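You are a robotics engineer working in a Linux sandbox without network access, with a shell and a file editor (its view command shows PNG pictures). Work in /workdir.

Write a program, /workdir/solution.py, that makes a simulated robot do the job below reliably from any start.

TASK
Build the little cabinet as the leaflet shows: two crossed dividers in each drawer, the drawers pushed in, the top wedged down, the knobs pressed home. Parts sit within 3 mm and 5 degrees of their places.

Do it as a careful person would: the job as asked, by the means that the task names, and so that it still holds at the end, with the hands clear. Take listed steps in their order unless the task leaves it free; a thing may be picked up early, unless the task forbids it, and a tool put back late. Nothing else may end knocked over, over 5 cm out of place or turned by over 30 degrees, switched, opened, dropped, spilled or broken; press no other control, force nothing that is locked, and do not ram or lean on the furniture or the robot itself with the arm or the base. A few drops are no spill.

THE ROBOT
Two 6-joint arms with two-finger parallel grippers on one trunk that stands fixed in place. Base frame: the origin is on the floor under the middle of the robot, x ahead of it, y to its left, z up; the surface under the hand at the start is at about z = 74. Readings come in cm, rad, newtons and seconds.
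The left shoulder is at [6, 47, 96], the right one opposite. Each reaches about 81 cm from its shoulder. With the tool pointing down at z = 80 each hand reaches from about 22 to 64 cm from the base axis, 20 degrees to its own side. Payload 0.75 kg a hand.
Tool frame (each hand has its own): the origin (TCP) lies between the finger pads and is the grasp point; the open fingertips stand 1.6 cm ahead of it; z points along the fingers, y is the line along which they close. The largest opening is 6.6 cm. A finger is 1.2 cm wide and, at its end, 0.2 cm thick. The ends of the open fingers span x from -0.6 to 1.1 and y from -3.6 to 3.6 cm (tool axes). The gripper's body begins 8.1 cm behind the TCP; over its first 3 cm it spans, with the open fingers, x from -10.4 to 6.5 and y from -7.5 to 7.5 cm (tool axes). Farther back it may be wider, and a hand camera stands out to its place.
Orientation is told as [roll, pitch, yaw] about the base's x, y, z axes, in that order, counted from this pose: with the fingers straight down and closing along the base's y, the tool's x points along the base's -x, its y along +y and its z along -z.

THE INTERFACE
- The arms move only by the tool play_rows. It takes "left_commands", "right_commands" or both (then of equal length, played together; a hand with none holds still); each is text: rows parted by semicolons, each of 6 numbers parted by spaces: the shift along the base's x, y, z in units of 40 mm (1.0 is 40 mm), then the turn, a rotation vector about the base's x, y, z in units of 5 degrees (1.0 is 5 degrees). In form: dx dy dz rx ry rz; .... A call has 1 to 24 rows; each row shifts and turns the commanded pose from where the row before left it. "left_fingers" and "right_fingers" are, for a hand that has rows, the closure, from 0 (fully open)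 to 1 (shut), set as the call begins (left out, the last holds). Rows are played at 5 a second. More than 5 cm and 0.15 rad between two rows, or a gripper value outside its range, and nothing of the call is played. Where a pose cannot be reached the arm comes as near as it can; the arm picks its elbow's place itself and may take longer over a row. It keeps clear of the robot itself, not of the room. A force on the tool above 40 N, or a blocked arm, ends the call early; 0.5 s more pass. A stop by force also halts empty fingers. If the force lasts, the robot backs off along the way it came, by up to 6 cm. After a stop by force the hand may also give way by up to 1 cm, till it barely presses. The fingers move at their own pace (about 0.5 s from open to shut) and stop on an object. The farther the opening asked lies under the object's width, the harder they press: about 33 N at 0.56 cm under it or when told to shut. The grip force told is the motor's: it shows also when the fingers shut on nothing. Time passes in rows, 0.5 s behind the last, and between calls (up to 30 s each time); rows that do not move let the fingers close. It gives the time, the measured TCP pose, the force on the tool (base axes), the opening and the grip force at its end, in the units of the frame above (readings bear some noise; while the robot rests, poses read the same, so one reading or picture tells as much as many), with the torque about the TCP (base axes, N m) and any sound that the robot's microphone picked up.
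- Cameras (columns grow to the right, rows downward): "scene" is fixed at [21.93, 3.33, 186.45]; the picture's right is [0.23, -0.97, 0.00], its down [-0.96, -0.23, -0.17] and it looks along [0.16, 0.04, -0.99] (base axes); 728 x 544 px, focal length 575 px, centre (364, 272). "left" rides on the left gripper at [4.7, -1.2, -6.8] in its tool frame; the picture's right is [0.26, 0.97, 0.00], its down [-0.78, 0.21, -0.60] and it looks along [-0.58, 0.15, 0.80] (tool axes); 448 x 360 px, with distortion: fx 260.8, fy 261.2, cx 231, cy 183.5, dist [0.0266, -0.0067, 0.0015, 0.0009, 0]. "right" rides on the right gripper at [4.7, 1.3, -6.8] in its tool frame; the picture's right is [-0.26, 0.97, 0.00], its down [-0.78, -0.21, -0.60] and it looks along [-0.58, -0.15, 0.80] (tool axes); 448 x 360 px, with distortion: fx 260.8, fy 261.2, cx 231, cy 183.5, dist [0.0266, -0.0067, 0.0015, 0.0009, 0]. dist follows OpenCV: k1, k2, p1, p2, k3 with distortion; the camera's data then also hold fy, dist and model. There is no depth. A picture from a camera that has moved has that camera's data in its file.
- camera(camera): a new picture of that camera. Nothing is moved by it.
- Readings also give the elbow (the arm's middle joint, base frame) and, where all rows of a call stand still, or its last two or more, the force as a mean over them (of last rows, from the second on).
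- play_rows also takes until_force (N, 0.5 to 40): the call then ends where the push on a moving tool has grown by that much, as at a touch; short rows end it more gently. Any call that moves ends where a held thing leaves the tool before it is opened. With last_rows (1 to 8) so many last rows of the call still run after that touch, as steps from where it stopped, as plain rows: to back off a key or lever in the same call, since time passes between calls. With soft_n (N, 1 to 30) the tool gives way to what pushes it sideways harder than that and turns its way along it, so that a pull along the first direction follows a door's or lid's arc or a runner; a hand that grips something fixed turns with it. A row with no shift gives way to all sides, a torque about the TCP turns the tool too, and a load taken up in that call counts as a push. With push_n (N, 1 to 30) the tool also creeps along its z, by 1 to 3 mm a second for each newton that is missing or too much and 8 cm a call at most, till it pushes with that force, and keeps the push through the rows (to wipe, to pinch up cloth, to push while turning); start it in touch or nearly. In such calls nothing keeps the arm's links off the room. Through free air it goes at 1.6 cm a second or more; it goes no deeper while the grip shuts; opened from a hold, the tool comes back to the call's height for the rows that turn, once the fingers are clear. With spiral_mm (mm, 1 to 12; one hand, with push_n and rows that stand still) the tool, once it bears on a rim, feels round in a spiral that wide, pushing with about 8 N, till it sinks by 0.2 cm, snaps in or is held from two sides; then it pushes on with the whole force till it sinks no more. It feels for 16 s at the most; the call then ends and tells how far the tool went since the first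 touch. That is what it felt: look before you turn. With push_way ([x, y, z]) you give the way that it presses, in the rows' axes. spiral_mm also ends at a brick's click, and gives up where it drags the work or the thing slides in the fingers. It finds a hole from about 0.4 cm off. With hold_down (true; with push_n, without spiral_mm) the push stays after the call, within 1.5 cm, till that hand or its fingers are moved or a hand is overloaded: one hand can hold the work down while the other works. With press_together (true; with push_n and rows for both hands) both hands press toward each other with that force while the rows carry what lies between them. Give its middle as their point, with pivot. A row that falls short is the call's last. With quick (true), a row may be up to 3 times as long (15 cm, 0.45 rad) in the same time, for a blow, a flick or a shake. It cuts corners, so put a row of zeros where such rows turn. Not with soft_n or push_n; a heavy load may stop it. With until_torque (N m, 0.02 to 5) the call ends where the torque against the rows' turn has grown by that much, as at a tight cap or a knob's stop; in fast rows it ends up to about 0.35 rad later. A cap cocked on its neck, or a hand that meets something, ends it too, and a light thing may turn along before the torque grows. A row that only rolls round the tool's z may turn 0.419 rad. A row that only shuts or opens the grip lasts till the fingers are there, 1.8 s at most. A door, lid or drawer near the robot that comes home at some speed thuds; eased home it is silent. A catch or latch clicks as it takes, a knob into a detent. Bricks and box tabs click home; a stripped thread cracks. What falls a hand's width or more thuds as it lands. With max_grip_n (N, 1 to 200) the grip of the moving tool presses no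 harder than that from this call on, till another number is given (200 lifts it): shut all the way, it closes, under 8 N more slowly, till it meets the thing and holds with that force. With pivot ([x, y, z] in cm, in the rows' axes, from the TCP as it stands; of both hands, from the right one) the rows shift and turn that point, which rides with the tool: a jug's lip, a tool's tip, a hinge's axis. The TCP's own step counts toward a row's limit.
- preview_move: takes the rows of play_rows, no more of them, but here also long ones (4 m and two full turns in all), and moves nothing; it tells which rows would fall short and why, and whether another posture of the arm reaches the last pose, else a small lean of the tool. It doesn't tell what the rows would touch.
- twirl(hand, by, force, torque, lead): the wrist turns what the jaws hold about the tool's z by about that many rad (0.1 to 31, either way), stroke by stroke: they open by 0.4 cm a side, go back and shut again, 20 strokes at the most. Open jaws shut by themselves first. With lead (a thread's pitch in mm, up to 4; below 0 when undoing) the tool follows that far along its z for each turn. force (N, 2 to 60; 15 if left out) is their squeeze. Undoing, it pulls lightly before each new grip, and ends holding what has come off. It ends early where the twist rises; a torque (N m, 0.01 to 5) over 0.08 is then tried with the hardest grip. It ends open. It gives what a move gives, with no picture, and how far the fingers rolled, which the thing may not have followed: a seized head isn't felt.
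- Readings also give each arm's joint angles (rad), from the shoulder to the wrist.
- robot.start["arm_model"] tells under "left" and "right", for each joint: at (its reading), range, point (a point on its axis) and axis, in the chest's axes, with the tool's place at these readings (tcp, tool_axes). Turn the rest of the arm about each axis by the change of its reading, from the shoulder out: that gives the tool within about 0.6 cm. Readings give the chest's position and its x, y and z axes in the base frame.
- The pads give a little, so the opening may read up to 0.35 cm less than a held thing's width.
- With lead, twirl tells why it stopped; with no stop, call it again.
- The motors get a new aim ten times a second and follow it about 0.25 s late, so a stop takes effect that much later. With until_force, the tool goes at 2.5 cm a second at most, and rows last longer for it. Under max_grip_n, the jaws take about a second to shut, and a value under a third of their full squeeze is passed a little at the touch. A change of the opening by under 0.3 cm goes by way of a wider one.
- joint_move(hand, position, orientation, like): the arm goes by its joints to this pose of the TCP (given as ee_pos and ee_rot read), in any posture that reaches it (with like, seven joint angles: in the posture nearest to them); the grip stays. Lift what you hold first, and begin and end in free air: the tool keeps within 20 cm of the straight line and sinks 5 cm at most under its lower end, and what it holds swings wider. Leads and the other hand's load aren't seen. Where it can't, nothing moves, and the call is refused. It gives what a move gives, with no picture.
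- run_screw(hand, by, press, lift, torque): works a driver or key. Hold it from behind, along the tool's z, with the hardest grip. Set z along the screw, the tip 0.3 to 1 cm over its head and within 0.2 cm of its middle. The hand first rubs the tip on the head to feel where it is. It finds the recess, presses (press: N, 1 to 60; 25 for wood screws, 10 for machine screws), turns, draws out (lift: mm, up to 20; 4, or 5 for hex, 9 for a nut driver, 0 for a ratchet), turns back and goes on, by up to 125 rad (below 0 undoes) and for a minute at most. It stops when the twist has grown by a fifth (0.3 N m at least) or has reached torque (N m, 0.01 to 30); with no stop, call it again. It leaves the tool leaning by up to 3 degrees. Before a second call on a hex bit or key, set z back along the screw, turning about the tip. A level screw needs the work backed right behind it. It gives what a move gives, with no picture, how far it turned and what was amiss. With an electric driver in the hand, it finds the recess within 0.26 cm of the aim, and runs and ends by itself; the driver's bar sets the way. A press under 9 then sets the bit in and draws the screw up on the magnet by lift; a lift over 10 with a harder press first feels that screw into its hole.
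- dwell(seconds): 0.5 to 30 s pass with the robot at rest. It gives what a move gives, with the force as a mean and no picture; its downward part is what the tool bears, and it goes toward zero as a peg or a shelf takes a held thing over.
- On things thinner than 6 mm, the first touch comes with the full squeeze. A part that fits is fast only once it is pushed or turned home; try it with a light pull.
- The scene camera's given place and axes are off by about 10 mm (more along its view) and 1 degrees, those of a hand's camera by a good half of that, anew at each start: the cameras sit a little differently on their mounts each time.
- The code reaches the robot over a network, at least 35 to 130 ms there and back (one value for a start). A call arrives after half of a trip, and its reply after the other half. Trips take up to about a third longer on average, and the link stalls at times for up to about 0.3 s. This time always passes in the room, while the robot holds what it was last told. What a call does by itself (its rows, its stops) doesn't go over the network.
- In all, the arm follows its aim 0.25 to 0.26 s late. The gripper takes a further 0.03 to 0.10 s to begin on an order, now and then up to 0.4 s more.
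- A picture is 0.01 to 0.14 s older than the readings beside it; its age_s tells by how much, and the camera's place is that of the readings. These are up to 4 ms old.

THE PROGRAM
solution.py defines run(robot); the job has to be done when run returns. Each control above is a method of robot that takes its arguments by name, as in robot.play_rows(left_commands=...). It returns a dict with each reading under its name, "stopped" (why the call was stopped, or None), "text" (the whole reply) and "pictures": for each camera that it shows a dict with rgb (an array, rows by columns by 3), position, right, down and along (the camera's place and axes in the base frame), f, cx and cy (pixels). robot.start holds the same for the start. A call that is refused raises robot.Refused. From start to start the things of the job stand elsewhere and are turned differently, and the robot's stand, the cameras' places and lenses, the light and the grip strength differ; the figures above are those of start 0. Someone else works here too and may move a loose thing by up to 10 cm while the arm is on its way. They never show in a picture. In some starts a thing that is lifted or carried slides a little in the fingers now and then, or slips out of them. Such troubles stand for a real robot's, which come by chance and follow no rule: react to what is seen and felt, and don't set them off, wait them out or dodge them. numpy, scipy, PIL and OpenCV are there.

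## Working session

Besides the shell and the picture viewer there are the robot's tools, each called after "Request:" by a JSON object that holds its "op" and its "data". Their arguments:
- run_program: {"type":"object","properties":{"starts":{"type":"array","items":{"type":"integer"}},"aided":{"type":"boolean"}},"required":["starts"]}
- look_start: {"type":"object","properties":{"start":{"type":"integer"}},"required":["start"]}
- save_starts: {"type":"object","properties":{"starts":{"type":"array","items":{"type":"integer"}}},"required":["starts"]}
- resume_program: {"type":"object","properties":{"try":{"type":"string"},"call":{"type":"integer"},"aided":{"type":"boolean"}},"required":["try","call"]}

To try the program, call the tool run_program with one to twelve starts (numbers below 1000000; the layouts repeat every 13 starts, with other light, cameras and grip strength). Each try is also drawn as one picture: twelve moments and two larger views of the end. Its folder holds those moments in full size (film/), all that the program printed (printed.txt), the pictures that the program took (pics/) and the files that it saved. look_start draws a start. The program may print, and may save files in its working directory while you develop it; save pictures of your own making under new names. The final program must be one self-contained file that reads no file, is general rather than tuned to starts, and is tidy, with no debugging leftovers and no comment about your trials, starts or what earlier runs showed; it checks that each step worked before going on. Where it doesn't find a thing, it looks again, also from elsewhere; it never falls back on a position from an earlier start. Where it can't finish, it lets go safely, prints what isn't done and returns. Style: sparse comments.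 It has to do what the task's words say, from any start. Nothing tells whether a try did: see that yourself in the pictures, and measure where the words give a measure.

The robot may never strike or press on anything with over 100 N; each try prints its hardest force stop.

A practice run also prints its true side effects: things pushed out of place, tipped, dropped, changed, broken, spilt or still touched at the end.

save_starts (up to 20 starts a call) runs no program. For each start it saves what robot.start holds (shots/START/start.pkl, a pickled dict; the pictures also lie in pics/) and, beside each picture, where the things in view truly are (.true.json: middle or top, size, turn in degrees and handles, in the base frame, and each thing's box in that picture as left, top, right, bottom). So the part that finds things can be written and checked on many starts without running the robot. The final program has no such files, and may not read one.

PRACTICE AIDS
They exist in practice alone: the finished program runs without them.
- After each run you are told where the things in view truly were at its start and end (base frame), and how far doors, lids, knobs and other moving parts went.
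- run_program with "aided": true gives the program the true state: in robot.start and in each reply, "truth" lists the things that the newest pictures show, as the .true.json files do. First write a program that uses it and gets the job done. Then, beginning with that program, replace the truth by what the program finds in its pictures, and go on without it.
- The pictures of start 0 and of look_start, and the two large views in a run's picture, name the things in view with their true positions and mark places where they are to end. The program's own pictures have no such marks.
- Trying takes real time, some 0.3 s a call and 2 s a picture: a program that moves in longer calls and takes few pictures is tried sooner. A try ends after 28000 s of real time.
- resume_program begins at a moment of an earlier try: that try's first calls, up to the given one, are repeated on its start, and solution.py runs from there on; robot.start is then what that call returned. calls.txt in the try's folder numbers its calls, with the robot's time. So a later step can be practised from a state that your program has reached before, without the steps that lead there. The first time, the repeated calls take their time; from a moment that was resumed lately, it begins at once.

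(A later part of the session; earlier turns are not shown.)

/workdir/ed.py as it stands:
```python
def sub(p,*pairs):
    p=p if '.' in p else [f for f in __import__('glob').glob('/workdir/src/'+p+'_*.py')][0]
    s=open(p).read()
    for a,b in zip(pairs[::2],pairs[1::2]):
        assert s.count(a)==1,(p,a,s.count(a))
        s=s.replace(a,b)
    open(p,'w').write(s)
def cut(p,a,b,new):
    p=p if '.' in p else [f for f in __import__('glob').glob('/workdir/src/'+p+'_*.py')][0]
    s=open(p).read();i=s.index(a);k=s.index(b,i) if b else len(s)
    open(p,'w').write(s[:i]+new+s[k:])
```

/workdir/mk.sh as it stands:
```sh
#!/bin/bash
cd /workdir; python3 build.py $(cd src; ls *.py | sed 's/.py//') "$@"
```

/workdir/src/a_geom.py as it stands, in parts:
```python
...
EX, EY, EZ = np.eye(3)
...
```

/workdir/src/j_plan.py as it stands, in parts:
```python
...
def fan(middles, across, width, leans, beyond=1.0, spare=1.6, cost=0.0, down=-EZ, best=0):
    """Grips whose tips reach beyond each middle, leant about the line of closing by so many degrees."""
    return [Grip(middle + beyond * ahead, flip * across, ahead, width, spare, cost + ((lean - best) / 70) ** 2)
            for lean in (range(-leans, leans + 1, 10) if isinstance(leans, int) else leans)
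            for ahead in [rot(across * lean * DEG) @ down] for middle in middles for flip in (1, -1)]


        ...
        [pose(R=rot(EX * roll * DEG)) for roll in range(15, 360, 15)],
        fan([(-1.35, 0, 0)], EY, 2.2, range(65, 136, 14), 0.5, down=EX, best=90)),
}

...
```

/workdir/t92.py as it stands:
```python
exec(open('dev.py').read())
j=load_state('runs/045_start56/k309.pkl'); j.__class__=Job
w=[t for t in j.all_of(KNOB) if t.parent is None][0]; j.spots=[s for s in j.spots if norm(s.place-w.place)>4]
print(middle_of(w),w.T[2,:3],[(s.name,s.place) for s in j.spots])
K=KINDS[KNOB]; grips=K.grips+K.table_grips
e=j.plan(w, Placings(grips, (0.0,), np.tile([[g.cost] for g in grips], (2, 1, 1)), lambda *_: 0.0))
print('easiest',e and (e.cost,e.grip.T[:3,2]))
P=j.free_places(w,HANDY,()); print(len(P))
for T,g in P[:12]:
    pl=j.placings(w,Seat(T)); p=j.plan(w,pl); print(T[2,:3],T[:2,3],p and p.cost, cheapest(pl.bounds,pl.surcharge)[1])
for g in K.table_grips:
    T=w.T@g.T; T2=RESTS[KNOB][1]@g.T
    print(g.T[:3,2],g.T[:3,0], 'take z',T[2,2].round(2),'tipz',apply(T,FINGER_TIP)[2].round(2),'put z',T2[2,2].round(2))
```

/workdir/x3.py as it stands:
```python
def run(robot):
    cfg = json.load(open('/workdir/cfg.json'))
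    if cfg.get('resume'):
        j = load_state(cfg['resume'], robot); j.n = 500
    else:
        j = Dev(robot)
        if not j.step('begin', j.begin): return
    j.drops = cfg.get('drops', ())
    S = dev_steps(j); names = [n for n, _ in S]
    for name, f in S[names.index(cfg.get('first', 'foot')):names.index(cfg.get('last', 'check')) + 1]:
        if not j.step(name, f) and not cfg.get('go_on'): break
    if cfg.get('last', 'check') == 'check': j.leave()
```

```bash
cd /workdir && cat src/k_hands.py
```

```text
def slippage(now, before):
    """How far a thing has slid or turned in the fingers between two of its poses in the hand."""
    off = now @ inv(before)
    return max(norm(apply(off, FINGER_TIP) - FINGER_TIP), 4 * norm(rotvec(off[:3, :3])))


def between_pads(local, grip):
    """A thing's pose in the hand, keeping of its departure from the grip only the sliding and turning along the
    pads."""
    slip = local @ grip.T @ pose(FINGER_TIP)
    return pose(slip[:3, 3] * (1, 0, 1), rot(EY * rotvec(slip[:3, :3])[1])) @ inv(grip.T @ pose(FINGER_TIP))


class Hands(Planner):
    """Takes parts, feels them into their seats and lets them go."""

    def seated(self, thing, seat, short=0.0):
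        """Takes the thing to be in its seat, about so far from home."""
        thing.put(seat.short_by(np.clip(short, 0, 0.8 * seat.depth)), seat.parent)
        thing.seat = seat
        self.belief.reset(thing, spread_about(pose(seat.lead), 0.05 + 0.12 * np.abs(seat.own_way), seat.wobble))

    def unsure(self, thing, shift, turn):
        """Allows that the thing has moved, in the ways that are open to it."""
        if self.holder(thing):
            tip, rocking = inv(thing.local) @ pose(FINGER_TIP - EZ), 13 * turn * KINDS[thing.shape].play
            covariance = spread_about(tip, (shift, 0.1 * shift, shift), (rocking, turn, rocking))
        elif thing.parent is None:
            covariance = lying(thing.T, shift, turn, *(shift, turn) * (thing.shape in BOARDS))
            for side in self.all_of(*SIDES.values()):
                if side.parent is thing and self.the(TOP).parent is not thing:
                    self.belief.loosen(side, spread(0.1 * min(shift, 0.3), min(2 * turn, 0.04) * vec(1, 0.2, 0.1)))
        elif thing.seat:
            self.seated(thing, thing.seat, thing.seat.shortfall(thing))
            covariance = spread(min(shift, 0.25 * thing.seat.depth) * thing.seat.own_way, 0)
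        else:
            covariance = spread(min(0.5 * shift, 0.3), min(0.5 * turn, 0.06))
        self.belief.loosen(thing, covariance)

    def confirm(self, things, *arms):
        """Looks, and widens the search till those of the things that should be in view are found, with what bears
        them."""
        bases = {thing.root: middle_of(thing.root) for thing in things if thing.root in self.things}
        drawers = [drawer for drawer in self.all_of(DRAWER) if drawer.parent in bases]
        matches, views = self.look(*arms), self.views
        for stage, widening in enumerate(((0.3, 0.05), (0.5, 0.1), (1.2, 0.25), None)):
            lost = ([thing for thing in bases if matches.get(thing, 1) < 0.52]
                    or [thing for thing in things if matches.get(thing, 1) < 0.5])
            crept = [drawer for drawer in drawers if matches.get(drawer, 1) < 0.5 and stage < 2]
            if not lost and not crept:
                break
            if widening is None:
                raise Trouble(f"the {lost[0].name} is not where it was")
            if stage == 1 and any(thing.parent is None and thing.shape not in RESTS for thing in lost):
                self.check_scene()
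            for thing in lost + crept:
                self.unsure(thing, *widening)
            for arm in arms:
                self.belief.loosen(arm, ARM_DRIFT * 100 * bool(lost))
            matches, self.views = self.learn(views), views
        for thing, place in bases.items():
            if norm(middle_of(thing) - place) > 1.5:
                raise Trouble(f"the {thing.name} has been moved")

    def inspect(self, thing):
        """Looks at a mounted thing with either free hand; a small part that is not there is taken for lost."""
        point, small, missed = middle_of(thing), thing.shape in RESTS, False
        for arm in sorted(self.arms, key=lambda arm: norm(point - SHOULDER[arm.side])):
            if not arm.held and self.observe(arm, [thing], point):
                self.confirm([thing.root], arm)
                self.unsure(thing, 0.4, 0.04)
                if self.learn(self.views).get(thing, 0) > 0.55 or (small and self.darkness(thing, self.views[0]) > 0.5):
                    return
                missed = True
        if missed:
            if small and thing not in self.fast:
                self.things.remove(thing)
            raise Trouble(f"the {thing.name} is not in its place")

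    def holds(self, arm):
        return -0.45 < arm.gap - arm.plan.grip.width < 0.3

    def check_hold(self, arm):
        if not self.holds(arm):
            raise Trouble(f"the {arm.held.name} is not held")

    def find_in_hand(self, arm):
        """Looks at the held thing, which may have slid in the fingers; tells how far it is from the planned grip."""
        self.check_hold(arm)
        thing, planned, play = arm.held, inv(arm.plan.grip.T), KINDS[arm.held.shape].play
        start = between_pads(thing.local, arm.plan.grip) if thing.shape is BACK else thing.local
        self.views = [self.view(arm)]

        def tried(local, shift, turn, odds):
            thing.local = local
            prior = spread_about(inv(local) @ pose(FINGER_TIP), (shift, 0.04, shift), (play, turn, play))
            fit = Fit(self.views, [thing], self.things, [thing], prior, 4).search(1, 500)
            return fit.score * odds, fit.overall(), thing.local, prior
        results, down = [tried(start, 0.1, 0.012, 1.0), tried(start, 0.25, 0.06, 0.78)], arm.tool.T[2, :3] * (-1, 0, -1)
        if results[0][1] < 0.75:
            results += [tried(moved(planned, drop * down, turn * EY, FINGER_TIP), 0.25, 0.06, 0.65)
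                        for drop in (0, 0.6, 1.2, 1.8) for turn in (0, -0.17, 0.17, -0.5, 0.5)]
        _, match, local, prior = max(results, key=lambda result: result[0])
        thing.local = local if match > 0.5 else start
        if match <= 0.5:
            raise Trouble(f"the {thing.name} is not to be seen in the hand")
        self.belief.loosen(thing, prior / 4)
        self.learn(self.views)
        return slippage(thing.local, planned)

    def lies_well(self, arm):
        """Whether the held thing is seen in the hand, about as planned."""
        try:
            return self.find_in_hand(arm) < 1.2
        except Trouble:
            self.check_hold(arm)
            return False

    def grasp(self, thing, plan):
        arm, grip = plan.arm, plan.grip

        def target():
            return thing.T @ plan.like @ grip.T
        self.travel(arm, arm.solve(backed(target(), STAND_OFF)), grip.opening, not self.holder(thing))
        for _ in range(3):
            self.unsure(thing, 0.06, 0.01)
            self.confirm([thing], arm)
            if norm(backed(target(), STAND_OFF)[:3, 3] - arm.tool.place) < 0.8:
                break
            self.slide(arm, backed(target(), STAND_OFF))
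        self.follow(arm, self.line(arm, backed(target(), STAND_OFF), backed(target(), 1), 1.0)
                    + self.line(arm, backed(target(), 1), target(), 0.5))
        self.settle(arm, target(), 0.13)
        self.rest(arm, 0, 3)
        arm.plan = plan
        if not self.holds(arm):
            self.let_go(arm)
            raise Trouble(f"the fingers missed the {thing.name}")
        play = KINDS[thing.shape].play
        thing.put(arm.tool.T @ between_pads(inv(arm.tool.T) @ thing.T @ plan.like, grip), arm.tool)
        self.belief.reset(thing, spread_about(grip.T @ pose(FINGER_TIP), (0.1, 0.05, 0.1), (play, 0.02, play)))
        arm.held = thing

    def pick(self, thing, plan):
        """Takes the thing and lifts it clear; if it slides in the fingers, sets it down and takes it anew."""
        arm, parent = plan.arm, thing.parent
        fallen = parent is None and thing.shape in BOARDS
        if fallen:
            self.lost[thing] = middle_of(thing)
        for tries_left in (3, 2, 1, 0):
            self.grasp(thing, plan)
            start, arm.load = thing.T, KINDS[thing.shape].mass
            if fallen:
                del self.lost[thing]
            elif parent is None:
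                thing.home = Seat(start)
            elif thing.home is None:
                thing.home = Seat(inv(parent.T) @ start, parent, RACK_DEPTH, [thing.shape.low * EZ], wobble=0.04)
            self.slide(arm, moved(arm.tool.T, LIFT * EZ), 0.6)
            if self.find_in_hand(arm) < 0.6 or fallen or not tries_left or (plan.interim and thing.shape in RESTS):
                return
            self.allow_turning_back(arm, start)
            self.slide(arm, moved(self.carrying(arm, start), 0.1 * EZ), 0.4)
            self.release(arm, parent, start)
            plan.like = np.eye(4)
            self.belief.reset(thing, spread((0.2, 0.2, 0.05), (0.02, 0.02, 0.05)))

    def let_go(self, arm):
        arm.held, arm.load = None, 0.0
        self.rest(arm, arm.plan.grip.parting, 1)
        self.slide(arm, backed(arm.tool.T, 4), 0.8)

    def release(self, arm, parent, T):
        arm.load = 0.0
        self.rest(arm, rows=1)
        arm.held.put(T, parent)
        self.let_go(arm)

    def carrying(self, arm, T):
        """The tool's pose that brings the held thing to a pose."""
        return T @ inv(arm.held.local)

    def allow_turning_back(self, arm, T):
        """Where the hand cannot make up for how a small part has turned in the fingers, the table is to turn it
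        back."""
        q = arm.solve(self.carrying(arm, T))
        if arm.held.shape in RESTS and (q is None or self.clearance(arm, [q], alone=True)[0] < -0.1):
            arm.held.local = inv(arm.plan.grip.T)

    def lag(self, arm, seat):
        """How far the held thing's hindmost leading point is short of its seat, and how far the thing is beside its
        way."""
        off = apply(inv(seat.T) @ arm.held.T, seat.leads) - seat.leads
        along = off @ seat.own_way
        return -along.min(), off.mean(0) - along.mean() * seat.own_way

    def approach(self, arm, seat):
        """Carries the held thing to just before its seat and lines it up by sight; tells which hands see it."""
        self.travel(arm, arm.solve(self.carrying(arm, seat.short_by(seat.depth + HOVER, 5 * seat.entry))))
        self.unsure(seat.root, 0.05, 0.005)
        self.find_in_hand(arm)
        self.slide(arm, self.carrying(arm, seat.short_by(seat.depth + 1, 4 * seat.entry)), 0.6)
        self.confirm([arm.held, seat.root], arm)
        point = apply(seat.short_by(seat.depth), seat.lead)
        own = unit(point - arm.camera.place)
        if not self.observe(self.other(arm), [arm.held, seat.parent], point,
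                            liking=lambda along: -2 * abs(along @ own)):
            return [arm]
        self.confirm([arm.held, seat.root], self.other(arm))
        return self.arms

    def review(self, arm, seat, eyes):
        """Looks after a touch, which may have turned the held thing in the fingers or shifted the work."""
        self.check_hold(arm)
        before = arm.held.local
        self.unsure(arm.held, 0.06, 0.05)
        self.unsure(seat.root, 0.08, 0.007)
        self.confirm([arm.held, seat.root], *eyes)
        if slippage(arm.held.local, before) > 1.2:
            arm.held.local = before
            raise Trouble(f"the {arm.held.name} has slid in the fingers")

    def dip(self, arm, seat, beside, deep):
        """Moves the held thing from just before its seat to so deep into it, allowing for how it drifted aside
        before."""
        drift = np.mean(seat.drifts[-3:] or [0], 0)
        aim = beside - drift ** 3 / (drift ** 2 + 0.1 ** 2)
        before, within = (self.carrying(arm, seat.short_by(seat.depth + ahead, aim)) for ahead in (0.4, -deep))
        self.slide(arm, before, 0.5)
        self.settle(arm, before, 0.09, apply(arm.held.local, seat.lead), 2)
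        self.follow(arm, self.line(arm, before, within, 0.35))
        seat.drifts.append((self.lag(arm, seat)[1] - aim).clip(-0.4, 0.4))

    def peck(self, arm, seat, enters, play=0.07, tries=8):
        """Tries the held thing at its seat, each time where a hit is likeliest, till it enters."""
        errors = self.rng.standard_t(3, (300, 3)) * 0.04 * (1 - np.abs(seat.own_way))
        odds, offset = np.ones(len(errors)), np.zeros(3)
        kinship = np.exp(-np.sum((errors[:, None] - errors) ** 2, 2) / (2 * play ** 2))
        for _ in range(tries):
            if enters(seat.entry + offset):
                return
            odds *= 1 - 0.6 * np.all(np.abs(self.lag(arm, seat)[1] - seat.entry - errors) < play, 1)
            offset = errors[np.argmax(kinship @ odds)]
            self.slide(arm, moved(arm.tool.T, -0.6 * seat.way), 0.5)
        raise Trouble(f"the {arm.held.name} does not enter")

    def drive(self, arm, seat, eyes, short, force=3.0):
        """Lowers the entered thing in stages, and rocks it where it sticks."""
        left, beside = self.lag(arm, seat)
        track, drift, stage, stalls = beside.clip(-0.1, 0.1), np.zeros(3), 0.9, 0

        def aim(distance):
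            return self.carrying(arm, seat.short_by(max(distance, short - 0.15), track - drift))
        while left > short + (0.25 if stalls > 2 else 0.12):
            if stalls > 4 or left > seat.depth - 0.15:
                raise Trouble(f"the {arm.held.name} sticks")
            if stalls:
                point = apply(arm.held.T, seat.lead)
                self.follow(arm, [arm.joints(moved(aim(left - 0.15 * k), self.rng.normal(0, 0.08, 3),
                                                   self.rng.normal(0, 0.01, 3), point)) for k in range(6)],
                            force=seat.way * force * stalls / 2)
            else:
                self.slide(arm, aim(left - stage), 0.5)
            wanted = min(left - short, 0.75 if stalls else stage)
            self.check_hold(arm)
            if stage < 1 or -arm.force @ seat.way > 7 or left - self.lag(arm, seat)[0] < wanted - 0.3:
                self.review(arm, seat, eyes)
            before, (left, beside) = left, self.lag(arm, seat)
            drift = (drift + excess(beside - track, 0.1)).clip(-0.3, 0.3)
            stalls = 0 if before - left > max(0.6 * wanted, 0.2) else stalls + 1
            stage = 0.9 if stalls else 1.8

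    def run_in(self, arm, seat, eyes, short):
        """Slides the entered thing along its level way in stages. Its drag would pull the soft arm aside and jam it, so
        the arm pushes against that drag, and eases off where it sticks."""
        left, beside = self.lag(arm, seat)
        track, drift, stalls = seat.ride + 0.5 * EY * beside.clip(-0.1, 0.1), np.zeros(3), 0
        while left > short + 0.25:
            goal, drag = max(left - 0.9, short - 0.1), 4 * arm.load * min(1 + stalls, 2.5)
            self.slide(arm, self.carrying(arm, seat.short_by(goal, track - drift)), 0.4, force=drag * seat.way)
            self.check_hold(arm)
            if left > seat.depth - 1.2 or self.lag(arm, seat)[0] > goal + 0.35:
                self.review(arm, seat, eyes)
            left, beside = self.lag(arm, seat)
            if left < goal + 0.45:
                drift = (drift + 0.7 * excess(beside - track, 0.12)).clip(-0.3, 0.3)
                continue
            stalls += 1
            self.slide(arm, self.carrying(arm, seat.short_by(left + 0.4 * (not seat.bears(left)), track - drift)), 0.3)
            if stalls > 4 or seat.bears(left) or left > seat.depth - 0.15:
                raise Trouble(f"the {arm.held.name} sticks")
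            left = self.lag(arm, seat)[0]

    def work_in(self, arm, seat, eyes, short):
        def enters(beside):
            self.dip(arm, seat, beside, 0.65)
            self.review(arm, seat, eyes)
            left, beside = self.lag(arm, seat)
            return left < seat.depth - 0.33 and norm(beside - seat.entry) < 0.35
        self.peck(arm, seat, enters)
        (self.run_in if seat.level else self.drive)(arm, seat, eyes, short)

    def face(self, thing, way, plan, make_room=True):
        """Brings the shut fingers to just before the thing."""
        self.travel(plan.arm, plan.arm.solve(thing.T @ pose(-1.5 * way) @ plan.grip.T), 0, make_room)
        self.confirm([thing.root], plan.arm)

    def touch(self, thing, way, plan):
        """Lays the shut fingers against the thing."""
        near = thing.T @ pose(-0.5 * way) @ plan.grip.T
        self.slide(plan.arm, near, 0.5)
        self.settle(plan.arm, near, 0.12)
        self.slide(plan.arm, thing.T @ pose(0.1 * way) @ plan.grip.T, 0.3)

    def withdraw(self, arm, way):
        """Stops pressing and backs off."""
        self.follow(arm, [arm.q] * 3 + self.line(arm, arm.tool.T, moved(arm.tool.T, -3 * way), 0.8))

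    def push(self, thing, seat, point, force=3.0):
        """Pushes a loose thing home with the shut fingers."""
        plan = self.plan_push(thing, seat, [point], self.arms, force * seat.way)
        if plan is None:
            raise Trouble(f"no hand reaches the {thing.name} to push it")
        arm = plan.arm
        self.face(thing, seat.own_way, plan)
        self.touch(thing, seat.own_way, plan)

        def left():
            return (point - apply(inv(seat.T) @ arm.tool.T @ inv(plan.grip.T), point)) @ seat.own_way

        def aim(distance):
            return seat.short_by(max(distance, -0.2)) @ plan.grip.T
        try:
            goal = left()
            while goal > -0.1 and left() < goal + 0.6:
                goal -= 1.3
                self.slide(arm, aim(goal), 0.4, force=seat.way * force / 2)
            self.follow(arm, [arm.joints(aim(left() - 0.5))] * 4, force=seat.way * force)
            self.seated(thing, seat, left())
            self.unsure(seat.root, 0.15, 0.01)
        finally:
            self.withdraw(arm, seat.way)
        self.confirm([thing], arm)
        if seat.shortfall(thing) > 0.5:
            raise Trouble(f"the {thing.name} does not go home")

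    def insert(self, arm, seat, short=0.0):
        """Brings the held thing into a seat and lets it go."""
        thing, thing.seat = arm.held, seat
        eyes = self.approach(arm, seat)
        try:
            self.work_in(arm, seat, eyes, short)
        except Trouble:
            if not self.holds(arm):
                raise
            if not seat.bears(self.lag(arm, seat)[0]):
                self.slide(arm, moved(arm.tool.T, (self.lag(arm, seat)[0] - seat.depth - 1) * seat.way), 0.5)
                raise
        left = self.lag(arm, seat)[0] * seat.level
        self.release(arm, seat.parent, thing.T)
        self.seated(thing, seat, left)
        self.unsure(seat.root, 0.03, 0.005)
        self.confirm([thing], arm)

    def lay_down(self, arm, T):
        """Sets the held thing on the table."""
        thing, seat = arm.held, Seat(T)
        self.allow_turning_back(arm, T)
        self.travel(arm, arm.solve(self.carrying(arm, seat.short_by(HOVER))))
        self.lies_well(arm)
        self.allow_turning_back(arm, T)
        self.slide(arm, self.carrying(arm, seat.short_by(0.4)), 0.5)
        self.settle(arm, self.carrying(arm, seat.short_by(0.4)), 0.2)
        self.slide(arm, self.carrying(arm, seat.short_by(-0.2)), 0.25)
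        T = moved(T, (thing.place - seat.place) * (1, 1, 0))
        self.release(arm, None, laid_flat(WEDGE, T) if thing.shape is WEDGE else T)
        self.belief.reset(thing, lying(thing.T, 0.3, 0.05, 0.02, 0.002))
        self.confirm([thing], arm)

    def put_back(self, arm):
        home = arm.plan.interim or arm.held.home
        if home and home.parent:
            self.insert(arm, home)
        elif home:
            self.lay_down(arm, home.T)

    def put_aside(self, arm):
        for T, _ in self.free_places(arm.held, arm.held.place[:2], ()):
            qs = [arm.solve(self.carrying(arm, moved(T, height * EZ))) for height in (0, HOVER)]
            if all(q is not None for q in qs) and self.room(arm, qs, None) < math.inf:
                return self.lay_down(arm, T)

    def move(self, thing, seat, plan):
        """Brings a thing to a place where it is to wait."""
        plan.interim = seat
        self.pick(thing, plan)
        self.put_back(plan.arm)

    def hand_over(self, thing, T, giving, taking):
        self.pick(thing, giving)
        self.travel(giving.arm, giving.arm.solve(self.carrying(giving.arm, T)))
        self.find_in_hand(giving.arm)
        self.grasp(thing, taking)
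        taking.arm.load, thing.home = KINDS[thing.shape].mass, None
        self.let_go(giving.arm)
        self.find_in_hand(taking.arm)

    def holder(self, thing):
        return next((arm for arm in self.arms if arm.held is thing), None)

    def relocate(self, thing, near, onward=lambda: 0.0, avoid=()):
        """Moves a thing to a better place on the table; tells whether there was one."""
        move = self.plan_move(thing, near, onward, avoid)
        if move:
            self.move(thing, *move)
        return bool(move)

    def shove(self, thing):
        """Slides a thing that no grip takes some way along the table; it must then be found anew."""
        sweep = self.plan_shove(thing)
        if sweep:
            arm, start, end, press = sweep
            self.travel(arm, arm.solve(moved(start, LIFT * EZ)), 0)
            self.slide(arm, start, 0.6)
            self.settle(arm, start, 0.13)
            thing.local = moved(thing.T, 0.6 * between(start, end)[0])
            self.mislay(thing)
            self.follow(arm, [arm.q] * 2 + self.line(arm, arm.tool.T, end, 0.5), force=-press * EZ)
            self.slide(arm, moved(arm.tool.T, LIFT * EZ - 0.1 * between(start, end)[0]), 0.6)

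    def make_handy(self, thing, placings):
        """Moves a thing that no grip brings to its seat to where one may; tells whether it could."""
        if thing.shape not in DIVIDERS:
            return thing.parent is None and (
                self.relocate(thing, HANDY, lambda: self.cost_of(thing, placings))
                or thing.shape in RESTS and self.relocate(thing, HANDY, lambda: 5 * toppled(thing)))
        if thing.parent and tilt_of(thing.T) < 0.3:
            return False
        stopover = self.plan_stopover(thing)
        if stopover:
            self.move(thing, *stopover[1:])
            return True
        return self.relocate(thing, thing.place[:2], lambda: (self.plan_stopover(thing) or [math.inf])[0])

    def fetch(self, thing, seat):
        """Takes a part in a grip that suits its seat, by way of other places or of the other hand if it must."""
        for _ in range(4):
            placings = self.placings(thing, seat)
            plan = self.plan(thing, placings)
            if (plan is None or plan.cost > AWKWARD) and thing.shape is BACK:
                handover = self.plan_handover(thing, placings)
                if handover and (plan is None or handover[2].cost < plan.cost - 0.5):
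                    return self.hand_over(thing, *handover)
            if plan:
                return self.pick(thing, plan)
            if not self.make_handy(thing, placings):
                break
        if thing.parent is None and thing.shape in (*RESTS, *DIVIDERS):
            self.shove(thing)
        raise Trouble(f"no grip brings the {thing.name} to its place")

    def mount(self, thing, seat):
        """Takes a part to its seat, from wherever it has got to."""
        if seat.has(thing):
            return self.inspect(thing)
        if not self.holder(thing):
            self.fetch(thing, seat)
        arm = self.holder(thing)
        self.insert(arm, seat, arm.plan.short)

    def mislay(self, thing):
        """Notes that the thing lies in an unknown way, somewhere below where it was."""
        if thing.shape in RESTS:
            self.things.remove(thing)
        else:
            self.lost[thing] = vec(*middle_of(thing)[:2], TABLE + 1.5)
            thing.put(laid_flat(thing.shape, thing.T))
            self.belief.reset(thing, spread(0.1, 0.01))

    def recover(self, afresh):
        """Gets a clear view after a trouble; to begin afresh, the hands put back what they hold."""
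        for arm in self.arms:
            if arm.held and not self.holds(arm):
                self.mislay(arm.held)
                arm.held, arm.load = None, 0.0
            if arm.held and (afresh or arm.plan.interim or not self.lies_well(arm)):
                self.put_back(arm)
        for arm in self.arms:
            if arm.adrift or not arm.held:
                self.park(arm)
            self.anchor(arm, arm.q)
        for thing, point in list(self.lost.items()):
            seat = self.find_fallen(thing, point)
            if seat:
                self.seated(thing, seat)
            del self.lost[thing]
            for arm in self.arms:
                self.park(arm)
        if not self.check_scene():
            for arm in self.arms:
                self.park(arm)
            self.check_scene()
        self.spots += [thing for thing in self.all_of(*RESTS) if thing.parent is None]
        self.things = [thing for thing in self.things if thing not in self.spots]
        self.note_small_parts(self.views[0])

    def attempt(self, name, step, *arguments):
        """Does a step; after a trouble it looks again and tries anew."""
        for count in range(8):
            try:
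                if count:
                    self.recover(count % 2 == 0)
                else:
                    self.check_scene()
                return step(*arguments)
            except Trouble as trouble:
                print(f"{name}: {trouble}")
                last = trouble
        raise last
```

```bash
cd /workdir && cat src/m_job.py && grep -n "RESTS\b" src/i_survey.py | head -3 && sed -n 1,25p src/i_survey.py && grep -n -A8 "^KNOB\|^BACK" src/d_parts.py
```

```text
BUILDING_ROOM = Shape([((-7, 8), (-10.1, 10.1), (-2.2, 17)), ((-18, 0), (-7.5, 7.5), (-0.6, 13))])
SURROUNDINGS = Shape(pieces=BUILDING_ROOM.pieces + [box_corners((-9, 24), (-17, 17), (-2.2, 3))])


def side_seat(foot, sign):
    return Seat(pose((0, sign * SIDE_Y, 0)), foot, TENON_DEPTH, box_corners((-3, 3), (0,), (-TENON_DEPTH,)))


def back_seat(foot):
    return Seat(pose((GROOVE_X, 0, 0)), foot, SIDE_HEIGHT, (7 * EY, -7 * EY), shorts=(0.0, 0.7, 1.4, 2.1, 2.8))


def divider_seat(drawer, shape):
    return Seat(flat(CROSSING_X, 0, DRAWER_FLOOR, QUARTER * (shape is SHORT_DIVIDER)), drawer,
                DRAWER_HEIGHT - DRAWER_FLOOR, (shape.low * EY, shape.high * EY))


def drawer_seat(foot, level):
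    heights, shorts = ((0.25, 0.15), (3.0, 3.6, 4.1)) if level == 2 else ((0.1, 0.1), (3.0, 3.7, 4.3, 5.0))
    return Seat(pose((-0.55, 0, RUNNER_TOPS[level])), foot, 9.9, box_corners((DRAWER_HALF,), (-6.5, 6.5), (1.8,)), EX,
                heights, shorts)


def top_seat(foot):
    return Seat(pose((0, 0, SIDE_HEIGHT)), foot, TENON_TOP - SIDE_HEIGHT, (SIDE_Y * EY, -SIDE_Y * EY))


def wedge_seat(foot, sign):
    return Seat(flat(0, sign * (SIDE_Y + 0.3), SIDE_HEIGHT + TOP_THICKNESS, -sign * QUARTER), foot, 2.6,
                [(2.3, 0, 0.4)], EX, (0.15, 0.04), (1.2, 1.6))


def knob_seat(drawer):
    return Seat(pose((-DRAWER_HALF, 0, HOLE_HEIGHT)), drawer, PEG_LENGTH, [PEG_LENGTH * EX], EX, wobble=0.06,
                tight=True)


class Job(Press):
    """The leaflet's steps."""

    def begin(self):
        self.find_mounts()
        view = self.whole_table()
        self.find_large_parts(view)
        for thing in self.astray(self.find_large_parts(view), 0.5):
            raise Trouble(f"the {thing.name} is not to be seen")
        self.map_table(view)
        self.find_arm_errors()
        self.look(None)
        self.map_table(view)
        self.note_small_parts(view)

    def sites(self):
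        """Poses of the foot at which the large things leave room to build, the likeliest first, each with a cost."""
        foot = self.the(FOOT)
        places = np.array(list(itertools.product(range(40, 53), range(-6, 17), range(-20, 21, 10))))
        poses = [flat(x, y, TABLE + FOOT_HEIGHT, yaw * DEG) for x, y, yaw in places]
        things = self.obstacles([foot])
        gaps = self.gaps_at(BUILDING_ROOM, poses, [thing for thing in things if thing.shape not in RESTS])
        crowding = 3 * np.exp(-np.abs(gaps) / 0.8) + 2 * (self.gaps_at(BUILDING_ROOM, poses, things) < 0.3)
        odds = crowding + (((places - (45, 3, -5)) / (5, 10, 20)) ** 2).sum(1) + self.rng.uniform(size=len(places))
        return [(poses[k], crowding[k]) for k in np.argsort(odds) if gaps[k] > 0.3]

    def carcass(self, site):
        """The large parts in their order, each with its seat."""
        foot = self.the(FOOT)
        return [(foot, Seat(site)), *[(self.the(SIDES[sign]), side_seat(foot, sign)) for sign in (1, -1)],
                (self.the(BACK), back_seat(foot)),
                *[(drawer, drawer_seat(foot, level)) for level, drawer in enumerate(self.all_of(DRAWER))],
                (self.the(TOP), top_seat(foot))]

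    def later_cost(self, site, thing):
        """What it would cost to mount a wedge or a knob from where it lies, once the large parts stand at a site."""
        seat = knob_seat(self.all_of(DRAWER)[1]) if thing.shape is KNOB else wedge_seat(self.the(FOOT), 1)
        with contextlib.ExitStack() as built:
            for large, place in self.carcass(site):
                built.enter_context(imagined((large, place.T, place.parent)))
            return self.cost_of(thing, self.placings(thing, seat))

    def effort(self, site):
        """What the building would cost with the foot at a site."""
        foot, drawers = self.the(FOOT), self.all_of(DRAWER)
        knobs = [thing for thing in self.things + self.spots if thing.shape is KNOB] + [part(KNOB)] * 3
        steps = [*self.carcass(site), *[(part(WEDGE), wedge_seat(foot, sign)) for sign in (1, -1)],
                 (knobs[0], knob_seat(drawers[0])), (knobs[1], knob_seat(drawers[2]))]
        total = 0
        with contextlib.ExitStack() as built:
            for thing, seat in steps:
                placings = self.placings(thing, seat)
                plan = self.plan(thing, placings)
                cost = cheapest(placings.bounds, placings.surcharge)[1] + 3
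                if plan is None and (cost == math.inf or thing.shape in (FOOT, *SIDES.values())):
                    return math.inf
                total += min(cost, plan.cost) if plan else cost
                built.enter_context(imagined((thing, seat.T, seat.parent)))
            press = self.plan_press(knobs[0], knob_seat(drawers[0]))
        return total + 2 * press.cost if press else math.inf

    def choose_site(self):
        rated = []
        for site, crowding in self.sites()[:80]:
            with imagined(*[(thing, moved(thing.T, -50 * EZ), None) for thing in self.in_the_way(site, RESTS)]):
                cost = self.effort(site) + crowding
            if cost < math.inf:
                rated.append((cost, site))
            if len(rated) == 8:
                break
        if not rated:
            raise Trouble("there is no room to build")
        return min(rated, key=lambda entry: entry[0])[1]

    def in_the_way(self, site, shapes, room=BUILDING_ROOM):
        return [thing for thing in self.things + self.spots if thing.parent is None and thing.shape in shapes
                and self.gaps_at(thing.shape, [thing.T], [Frame(site, None, room)])[0] < 0.2]

    def search_about(self, site):
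        """Looks from above for small parts about the site, which the boards may hide from the scene camera."""
        for arm, y in zip(self.arms, (7, -7)):
            if self.observe(arm, [], apply(site, (11, y, -FOOT_HEIGHT)), 30, lambda along: -6 * along[2]):
                self.look(arm)
                known = [middle_of(spot) for spot in self.spots]
                self.spots += [spot for spot in self.candidates(self.views[0])[:4]
                               if self.gaps_at(spot.shape, [spot.T], [Frame(site, None, SURROUNDINGS)])[0] < 0.2
                               and all(norm(middle_of(spot) - place) > 3 for place in known)]

    def clear(self, site):
        """Moves the small parts that lie in the way, or that no hand could take once the cabinet stands."""
        near = apply(site, (-14, 0, 0))[:2]
        for thing in self.in_the_way(site, RESTS, SURROUNDINGS):
            thing = self.identify(thing) if thing in self.spots else thing
            later = functools.partial(self.later_cost, site, thing)
            if thing and (thing in self.in_the_way(site, RESTS) or later() == math.inf):
                if not self.relocate(thing, near, later, [Frame(site, None, BUILDING_ROOM)]):
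                    self.relocate(thing, near, avoid=[Frame(site, None, SURROUNDINGS)])
        for thing in self.in_the_way(site, RESTS):
            raise Trouble(f"a {thing.name} is in the way")

    def urgent(self, thing, cost):
        """Whether a loose part lies where the work is done, or keeps the fingers from a fallen divider."""
        if thing.shape not in DIVIDERS:
            return thing in self.in_the_way(self.the(FOOT).T, [thing.shape])
        near = [other for other in self.all_of(*DIVIDERS if thing.parent else [DRAWER]) if other.parent is None]
        return self.gaps_at(thing.shape, [thing.T], near)[0] < 1.8 and (cost < math.inf or thing.parent is None)

    def part_for(self, shape, seat):
        """The part that is in the seat or in a hand; else the loose one that is easiest to bring there."""
        for thing in self.all_of(shape):
            if seat.has(thing) or self.holder(thing):
                return thing
        if shape in RESTS:
            self.find_small_part(shape)
        costs = {thing: self.cost_of(thing, self.placings(thing, seat)) for thing in self.all_of(shape)
                 if thing.parent is None or thing.parent.shape is DIVIDER_RACK}
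        return min(costs, key=lambda thing: (not self.urgent(thing, costs[thing]), costs[thing], -thing.place[0]))

    def set_foot(self):
        foot = self.the(FOOT)
        if not self.holder(foot):
            self.site = self.choose_site()
            self.search_about(self.site)
            self.clear(self.site)
            self.fetch(foot, Seat(self.site))
        self.lay_down(self.holder(foot), self.site)

    def set_side(self, sign):
        self.mount(self.the(SIDES[sign]), side_seat(self.the(FOOT), sign))

    def set_back(self):
        self.mount(self.the(BACK), back_seat(self.the(FOOT)))

    def set_divider(self, drawer, shape):
        seat = divider_seat(drawer, shape)
        divider = self.part_for(shape, seat)

        def effort():
            cost = max(self.cost_of(one, self.placings(one, divider_seat(drawer, one.shape))) for one in both)
            return cost if cost < 2 else math.inf
        both = [one for one in (divider, self.part_for(SHORT_DIVIDER, divider_seat(drawer, SHORT_DIVIDER)))
                if one.root.shape is DIVIDER_RACK and tilt_of(one.T) < 0.3]
        if divider in both and effort() == math.inf:
            self.relocate(drawer, drawer.place[:2], effort, [Frame(self.the(FOOT).T, None, BUILDING_ROOM)])
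        self.mount(divider, seat)

    def set_drawer(self, level):
        seat = drawer_seat(self.the(FOOT), level)
        drawer = self.part_for(DRAWER, seat)
        self.mount(drawer, seat)
        if seat.shortfall(drawer) > 0.12:
            knobs = [knob for knob in self.all_of(KNOB) if knob.parent is drawer]
            self.push(drawer, seat, apply(knobs[0].local, KNOB_HEAD) if knobs else vec(-DRAWER_HALF, 0, 2.95))

    def set_top(self):
        self.mount(self.the(TOP), top_seat(self.the(FOOT)))

    def set_wedge(self, sign):
        seat = wedge_seat(self.the(FOOT), sign)
        wedge = self.part_for(WEDGE, seat)
        self.mount(wedge, seat)
        if seat.shortfall(wedge) > 0.2:
            self.push(wedge, seat, vec(-2.3, 0, 0.65), 1.5)

    def set_knob(self, level):
        seat = knob_seat(sorted(self.all_of(DRAWER), key=lambda drawer: drawer.place[2])[level])
        knob = self.part_for(KNOB, seat)
        self.mount(knob, seat)
        if knob not in self.fast:
            self.press(knob, seat)

    def look_over(self):
        """Looks at all that is loose in the finished cabinet, and pushes home what has crept."""
        for level in range(3):
            self.set_drawer(level)
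        for sign in (1, -1):
            self.set_wedge(sign)

    def leave(self):
        """Puts down what the hands hold and takes them out of the way."""
        for arm in self.arms:
            for put in (self.put_back, self.put_aside):
                with contextlib.suppress(Trouble):
                    if arm.held and self.holds(arm):
                        put(arm)
            with contextlib.suppress(Trouble):
                self.park(arm)

    def steps(self):
        """What is to be done, in order: a name, the method and its arguments."""
        drawers, levels = sorted(self.all_of(DRAWER), key=lambda drawer: drawer.place[0]), ("bottom", "middle", "top")
        return ([("foot", self.set_foot)] + [(NAMES[SIDES[sign]], self.set_side, sign) for sign in (1, -1)]
                + [("back", self.set_back)]
                + [(f"{NAMES[shape]} {k + 1}", self.set_divider, drawer, shape)
                   for k, drawer in enumerate(drawers) for shape in (LONG_DIVIDER, SHORT_DIVIDER)]
                + [(f"{name} drawer", self.set_drawer, k) for k, name in enumerate(levels)] + [("top", self.set_top)]
                + [("left wedge", self.set_wedge, 1), ("right wedge", self.set_wedge, -1)]
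                + [(f"{name} knob", self.set_knob, k) for k, name in enumerate(levels)]
                + [("last check", self.look_over)])
11:RESTS = {WEDGE: [resting(WEDGE, turn) for turn in (np.zeros(3), EX * QUARTER, -EX * QUARTER,
32:    return thing.T[2, :3] @ RESTS[thing.shape][0][2, :3] < 0.9
118:                if share < limit and thing.parent is None and thing.shape not in (*RESTS, *BOARDS)
NAMES = {FOOT: "foot", TOP: "top", DRAWER: "drawer", SIDES[1]: "left side", SIDES[-1]: "right side", BACK: "back",
         LONG_DIVIDER: "long divider", SHORT_DIVIDER: "short divider", WEDGE: "wedge", KNOB: "knob",
         PANEL_RACK: "panel rack", DIVIDER_RACK: "divider rack", KNOB_BLOCK: "block"}
QUARTER = math.pi / 2
# Farther to the sides the hands would come near the room's furniture.
WORK_WIDTH = (-64, 52)
STATIONS = [{side: forward(side, vec(swing * sign, lean, bend, 0, 1.6, 0))[0] for side, (swing, lean, bend) in (
    (outer, (0.18, 0.3, 1.0)), (inner, (-1.15, 0.6, 0.65))) for sign in [np.sign(SHOULDER[side][1])]}
    for outer, inner in itertools.permutations(SHOULDER)] + [PARKED]
# The ways in which the small parts lie, the usual one first.
RESTS = {WEDGE: [resting(WEDGE, turn) for turn in (np.zeros(3), EX * QUARTER, -EX * QUARTER,
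                                                   rotvec(rot(EY * 0.098) @ rot(EX * math.pi)))],
         KNOB: [resting(KNOB, EY * turn) for turn in (QUARTER, 0, 0.385, -QUARTER)]}


def part(shape, local=None, parent=None):
    return Frame(resting(shape) if local is None else local, parent, shape, NAMES[shape])


def panel_rack():
    rack = part(PANEL_RACK)
    return [rack, part(SIDES[1], pose((0, 6, 2.2)), rack), part(SIDES[-1], pose((0, -1.02, 2.2)), rack),
            part(BACK, moved(flat(0, -6.02, 0.55, -QUARTER), turn=0.037 * EX), rack)]


9:KNOB_HEAD = -KNOB_HEIGHT * EX
10-DRAWER_HALF, DRAWER_HEIGHT, DRAWER_FLOOR, CROSSING_X = 4.85, 3.6, 0.55, 0.35
11-
12-
13-def mirrored(xs, ys, zs):
14-    return [(xs, ys, zs), (xs, (-ys[1], -ys[0]), zs)]
15-
16-
17-def peg_hole(middle, u, v, count=16):
--
60:BACK = Shape([((-0.3, 0.3), (-7, 7), (0, 12.9))], bevel=0.015)
61-TOP = Shape([((-6.1, 6.1), (-9.8, 9.8), (0, TOP_THICKNESS)), ((-0.8, 0.8), (-3.6, 3.6), (0, 4))],
62-            mirrored((-2.09, 2.09), (6.52, 7.88), (-1, 2)) + [((-1, 1), (-2.4, 2.4), (TOP_THICKNESS, 2.8))])
63-DRAWER = drawer_shape()
64-LONG_DIVIDER = Shape([((-0.3, 0.3), (-5.83, 5.83), (0, 3))], [((-1, 1), (-0.37, 0.37), (1.45, 4))], bevel=0.018)
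65-SHORT_DIVIDER = Shape([((-0.3, 0.3), (-3.83, 3.83), (0, 3))], [((-1, 1), (-0.37, 0.37), (-1, 1.55))], bevel=0.018)
66-DIVIDERS = (LONG_DIVIDER, SHORT_DIVIDER)
67-BOARDS = (*SIDES.values(), BACK, *DIVIDERS)
68-LIGHT_PARTS = (FOOT, TOP, DRAWER, *BOARDS)
--
77:KNOB_BLOCK = Shape([((-6.5, 6.5), (-2, 2), (0, 1.6))],
78-                   lines=[line for x in (-4.5, 0, 4.5) for line in peg_hole(vec(x, 0, 1.6), EX, EY)])
79-WEDGE = convex_shape([(x, y, z) for x, z in ((-2.3, 0), (-2.3, 1.29), (2.17, 0.85), (2.3, 0.72), (2.3, 0))
80-                      for y in (-0.6, 0.6)])
81:KNOB = turned_shape([(-KNOB_HEIGHT, 0), (-1.96, 0.7), (-1.78, 1.08), (-0.85, 1.1), (-0.46, 0.71), (-0.42, 0.635),
82-                     (-0.11, 0.72), (0, 0.72), (0, 0.4), (0.89, 0.4), (PEG_LENGTH, 0.28), (PEG_LENGTH, 0)])
83-FINGERS = {sign: finger_shape(sign) for sign in (1, -1)}
84-PALM = Shape(pieces=[box_corners((-3.3, 1.9), (-7.5, 7.5), (-10.5, -7.6)),
85-                     box_corners((-3.6, 1.6), (-3, 3), (-22, -10)),
86-                     box_corners((-10.4, -3), (-2.4, 2.4), (-15.5, -8.1)),
87-                     box_corners((1.9, 6.5), (-2.6, 2.6), (-10, -6.4))])
88-LIMB = Shape([((-3, 3), (-3.5, 3.5), (-2, 32))])
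89-STAND = Shape([((-20, 18), (-70, 70), (60, 83.5)), ((-30, -14), (-70, 70), (60, 150))]
```

```bash
cd /workdir && for s in 200 201 202 203 204 205 206 207 208 209; do echo "== $s"; sort runs/050_start$s/printed.txt | uniq -c | sort -rn | head -8; tail -1 runs/050_start$s/calls.txt | cut -c1-60; done
```

```text
== 200
      6 back: the back sticks
      2 middle knob: the knob does not snap home
      1 top knob: the knob does not enter
      1 bottom knob: the knob does not snap home
      1 The cabinet is built.
1392 2205.1 s play_rows
== 201
      8 top knob: no grip brings the knob to its place
      1 middle knob: the knob does not snap home
      1 Not done, because no grip brings the knob to its place: top knob, last check
956 1605.8 s play_rows
== 202
      1 foot: the foot has been moved
      1 The cabinet is built.
996 1550.8 s play_rows
== 203
      1 The cabinet is built.
860 1360.1 s play_rows
== 204
      1 foot: the foot has been moved
      1 The cabinet is built.
922 1596.2 s play_rows
== 205
      5 left side: the left side does not enter
      1 The cabinet is built.
1331 1925.6 s play_rows
== 206
      1 The cabinet is built.
942 1546.2 s play_rows
== 207
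      7 back: the left arm cannot reach
      1 back: the back sticks
      1 Not done, because the left arm cannot reach: back, long divider 1, short divider 1, long divider 2, short divider 2, long divider 3, short divider 3, bottom drawer, middle drawer, top drawer, top, left wedge, right wedge, bottom knob, middle knob, top knob, last check
245 427.9 s play_rows
== 208
      3 bottom knob: the knob does not snap home
      1 middle knob: the knob does not snap home
      1 left wedge: the right arm falls short
      1 left wedge: a move failed: stopped in row 1 (right hand): the held thing left the tool; the commanded pose is now the measured one
      1 foot: the knob is not where it was
      1 The cabinet is built.
1146 1875.1 s play_rows
== 209
      8 top knob: no knob is to be seen
      1 middle knob: the right arm falls short
      1 bottom knob: a move failed: stopped in row 24 (right hand): the held thing left the tool; the commanded pose is now the measured one
      1 Not done, because no knob is to be seen: top knob, last check
1147 2091.8 s play_rows
```

```bash
cd /workdir && cat > e_1.py <<'E'
from ed import *
sub('j', """        fan([(-1.35, 0, 0)], EY, 2.2, range(65, 136, 14), 0.5, down=EX, best=90)),""",
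"""        fan([(-1.35, 0, 0)], EY, 2.2, range(65, 136, 14), 0.5, down=EX, best=90)
        + fan([(-1.15, 0, 0)], EY, 2.2, (126, 134, 142, 150), 0.25, cost=0.5, down=EX, best=130)),""")
E
python3 e_1.py && ./mk.sh x_dev.py x3.py >/dev/null; (time OMP_NUM_THREADS=1 timeout 100 python3 t92.py 2>&1 | head -16) ; ./mk.sh >/dev/null
```

```text
[ 44.97 -34.81  75.5 ] [ 1.  0. -0.] [('wedge', array([56.25,  4.  , 74.  ]))]
easiest (1.089870479997257, array([-0.87,  0.  , -0.5 ]))
607
[0. 0. 1.] [33.65  1.49] None inf
[0. 0. 1.] [33.33 -0.34] None 1.4448170787142032
[0. 0. 1.] [33.37  0.27] None 2.3955585873619194
[-1.  0.  0.] [32.94 -1.15] None 0.5970976162731505
[0. 0. 1.] [33.43  1.29] None inf
[-1.  0.  0.] [32.73  0.76] None inf
[-1.  0.  0.] [32.84  1.38] None 0.9424440615480932
[-1.  0.  0.] [32.95 -1.58] None 0.6699834589273144
[0. 0. 1.] [32.16  0.68] None inf
[0. 0. 1.] [33.28  1.94] None 2.0213273139584467
[-1.  0.  0.] [32.6  -1.28] None 2.048099161469565
[0. 0. 1.] [32.69  0.04] None inf
[ 0.42  0.   -0.91] [-0.91  0.   -0.42] take z 0.42 tipz 74.86 put z -0.91
real	0m3.429s
user	0m3.287s
sys	0m0.117s
```

```bash
cd /workdir && head -3 runs/050_start207/calls.txt | cut -c1-300; ls runs/050_start207 | head; sed -n 175,245p runs/050_start207/calls.txt | cut -c1-100 | head -5; cat src/g_arm.py | sed -n 1,174p
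```

```text
1 2.0 s joint_move
2 4.6 s joint_move
3 4.6 s camera
calls.txt
film
film.png
pics
printed.txt
solution.py
175 333.2 s play_rows
176 334.4 s play_rows
177 335.7 s play_rows
178 337.5 s play_rows
179 337.5 s camera
MOUNTS = {"left": pose((4.75, -1.25, -6.845), rot((-0.5442, -0.4183, 1.2642))),
          "right": pose((4.75, 1.25, -6.845), rot((-0.4491, -0.5826, 1.7588)))}
OPEN = 6.6
FINGER_TIP = vec(0.35, 0, 1.47)
# How far a joint stays off its command: per N m of the arm's weight, per N m of a push, and by its friction (rad).
SAG, GIVE = vec(2.85, 2.85, 2.85, 8.2, 6.7, 12) / 1000, vec(12, 4.5, 5, 24, 12, 40) / 1000
FRICTION, FRICTION_BY_LOAD = vec(5.5, 3.8, 7.2, 2.4, 1.5, 6) / 1000, vec(0, 1.2, 0, 1.9, 1.7, 0) / 1000
# Doubt about the joints' zeros, the shoulder's pose and the fingers' pose on the wrist.
ARM_DOUBT = np.diag(np.repeat([0.012, 0.04, 0.6, 0.006, 0.2, 0.008], 3) ** 2)
ARM_DRIFT = np.diag(np.repeat([0, 0.0004, 0.01, 0, 0.01, 0.0004], 3) ** 2)
READING_DOUBT = spread(0.02, 0.001)


class Arm:
    """Where an arm truly is, from its readings and the errors found in them so far."""

    def __init__(self, side):
        self.side = side
        self.zero, self.base, self.tip = np.zeros(6), np.eye(4), np.eye(4)
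        self.tool = Frame(np.eye(4), None, PALM)
        self.camera = Frame(MOUNTS[side], self.tool)
        self.fingers = [Frame(np.eye(4), self.tool, FINGERS[sign]) for sign in (1, -1)]
        self.limbs = [Frame(np.eye(4), None, LIMB), Frame(np.eye(4), None, LIMB)]
        self.body = [self.tool] + self.fingers + self.limbs
        self.q, self.angles, self.gap, self.force, self.trail = np.zeros(6), None, OPEN, np.zeros(3), []
        self.aim, self.bias, self.adrift = np.eye(4), np.zeros(6), False
        self.held, self.plan, self.load = None, None, 0.0
        self.reading, self.mount, self.pictures = np.eye(4), MOUNTS[side], 0

    def read(self, reply):
        self.reading = pose(reply[self.side + "_ee_pos"], from_rpy(reply[self.side + "_ee_rot"]))
        self.q = inverse(self.side, self.reading)
        self.angles, self.gap = list(reply[self.side + "_joint angles"]), reply[self.side + "_finger_gap"]
        self.force = vec(*reply[self.side + "_ft_force"])
        self.refresh()

    def read_picture(self, picture):
        """The camera's pose is told more finely than the tool's; the offset between the two is averaged."""
        self.pictures += 1
        self.mount = blend(self.mount, inv(self.reading) @ given_pose(picture), 1 / self.pictures)
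        self.q = inverse(self.side, given_pose(picture) @ inv(self.mount))
        self.refresh()

    def refresh(self):
        T, points, axes = forward(self.side, self.q + self.zero)
        self.tool.local = self.base @ T @ self.tip
        for finger, sign in zip(self.fingers, (1, -1)):
            finger.local = pose((0, sign * self.gap / 2, 0))
        for limb, start, end in zip(self.limbs, points[1:3], points[2:4]):
            along = unit(end - start)
            limb.local = self.base @ pose(start, np.column_stack([np.cross(axes[1], along), axes[1], along]))

    def pose_at(self, q):
        return self.base @ forward(self.side, q + self.zero)[0] @ self.tip

    def read_tip(self):
        return apply(forward(self.side, self.q)[0], FINGER_TIP)

    def joints(self, T):
        return inverse(self.side, inv(self.base) @ T @ inv(self.tip)) - self.zero

    def solve(self, T):
        """Joint readings that bring the tool to a pose; None if it is out of reach."""
        q = self.joints(T)
        return q if np.all(q > JOINT_LOW) and np.all(q < JOINT_HIGH) else None

    def reach(self, *poses):
        """For arrays of poses that follow one another: the runs of joint readings, and the strain of each run."""
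        qs = self.joints(np.stack(np.broadcast_arrays(*poses), -3))
        return qs, strain(qs)

    @contextlib.contextmanager
    def imagined(self, q):
        now, self.q = self.q, q
        self.refresh()
        try:
            yield
        finally:
            self.q = now
            self.refresh()

    def sensitivity(self):
        """How the tool's pose, in its own axes, changes with the arm's errors."""
        T = self.tool.local
        by_base = np.eye(6)
        by_base[:3, 3:] = -skew(T[:3, 3] - SHOULDER[self.side])
        moves = np.hstack([jacobian(self.side, self.q + self.zero), by_base])
        return np.hstack([np.kron(np.eye(2), T[:3, :3].T) @ moves, np.eye(6)])

    def nudge(self, change):
        self.zero = self.zero + change[:6]
        self.base = moved(np.eye(4), change[6:9], change[9:12], SHOULDER[self.side]) @ self.base
        self.tip = self.tip @ pose(change[12:15], rot(change[15:]))
        self.refresh()

    def command(self, q, sense, force=(0, 0, 0)):
        """The aim under which the joints rest at q, each having come in the given sense, and press with a force."""
        T, points, axes = forward(self.side, q)
        torque, push = np.zeros(6), 0.01 * np.cross(axes, apply(T, FINGER_TIP) - points) @ force
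        for mass, place, last in ((1.19, points[2], 1), (1.05, apply(T, (-1.2, 0, -10.2)), 5),
                                  (self.load, T[:3, 3], 5)):
            arms = place - points
            torque += 0.0981 * mass * (arms[:, 0] * axes[:, 1] - arms[:, 1] * axes[:, 0]) * (np.arange(6) <= last)
        return q + self.bias - SAG * torque + GIVE * push + sense * (FRICTION + FRICTION_BY_LOAD * np.abs(torque))

    def strength(self, q, way):
        """The force along a way beyond which the robot would take the arm for blocked."""
        give = self.command(q, 0, way) - self.command(q, 0)
        return min(0.112 / np.abs(give).max(), 7 / norm(jacobian(self.side, q)[:3] @ give))

    def cloud(self, qs, gap, cargo=()):
        """Points on the hand, the forearm and the cargo at each posture, and the radius that each stands for."""
        fingers = [FINGERS[sign].skin(0.7) + (0, sign * gap / 2, 0) for sign in (1, -1)]
        groups = fingers + [apply(T, shape.skin(1.2)) for shape, T in cargo] + [PALM.skin(1.8)]
        local = np.concatenate(groups)
        radii = np.concatenate([np.zeros(len(local) - len(groups[-1])), np.full(len(groups[-1]), 0.4), np.full(9, 4.0)])
        cloud = []
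        for q in qs:
            T, points, _ = forward(self.side, q + self.zero)
            cloud.append(np.concatenate([apply(self.base @ T @ self.tip, local), np.linspace(points[2], points[3], 9)]))
        return np.array(cloud), radii


class Belief:
    """One Kalman filter over the arms' errors, the scene camera and the poses of the things."""

    def __init__(self, arms):
        self.P, self.slots = np.zeros((0, 0)), {}
        self.owners = {arm.tool: arm for arm in arms}
        for arm in arms:
            self.reset(arm, ARM_DOUBT)

    def reset(self, key, covariance):
        if key not in self.slots:
            self.slots[key] = slice(len(self.P), len(self.P) + len(covariance))
            self.P = np.pad(self.P, (0, len(covariance)))
        s = self.slots[key]
        self.P[s], self.P[:, s] = 0, 0
        self.P[s, s] = covariance

    def loosen(self, key, covariance):
        self.P[self.slots[key], self.slots[key]] += covariance

    def movers(self, frames):
        """The uncertain frames that these ride on."""
        found = []
        for frame in frames:
            while frame is not None:
                if frame not in found and (frame in self.slots or frame in self.owners):
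                    found.append(frame)
                frame = frame.parent
        return found

    def prior(self, frames):
        A, noise = np.zeros((6 * len(frames), len(self.P))), 1e-9 * np.eye(6 * len(frames))
        for k, frame in enumerate(frames):
            rows = slice(6 * k, 6 * k + 6)
            if frame in self.owners:
                A[rows, self.slots[self.owners[frame]]] = self.owners[frame].sensitivity()
                noise[rows, rows] = READING_DOUBT
            else:
                A[rows, self.slots[frame]] = np.eye(6)
        return A, A @ self.P @ A.T + noise

    def absorb(self, fit):
        twist = np.concatenate([Frame(local).twist_to(frame.local) for frame, local in zip(fit.free, fit.origin)])
        fit.restore()
        A, prior = self.prior(fit.free)
        gain = np.linalg.solve(prior, A @ self.P).T
        change = gain @ twist
        self.P -= gain @ (prior - fit.covariance) @ gain.T
        self.P = (self.P + self.P.T) / 2
        for key, s in self.slots.items():
            key.nudge(change[s])
```

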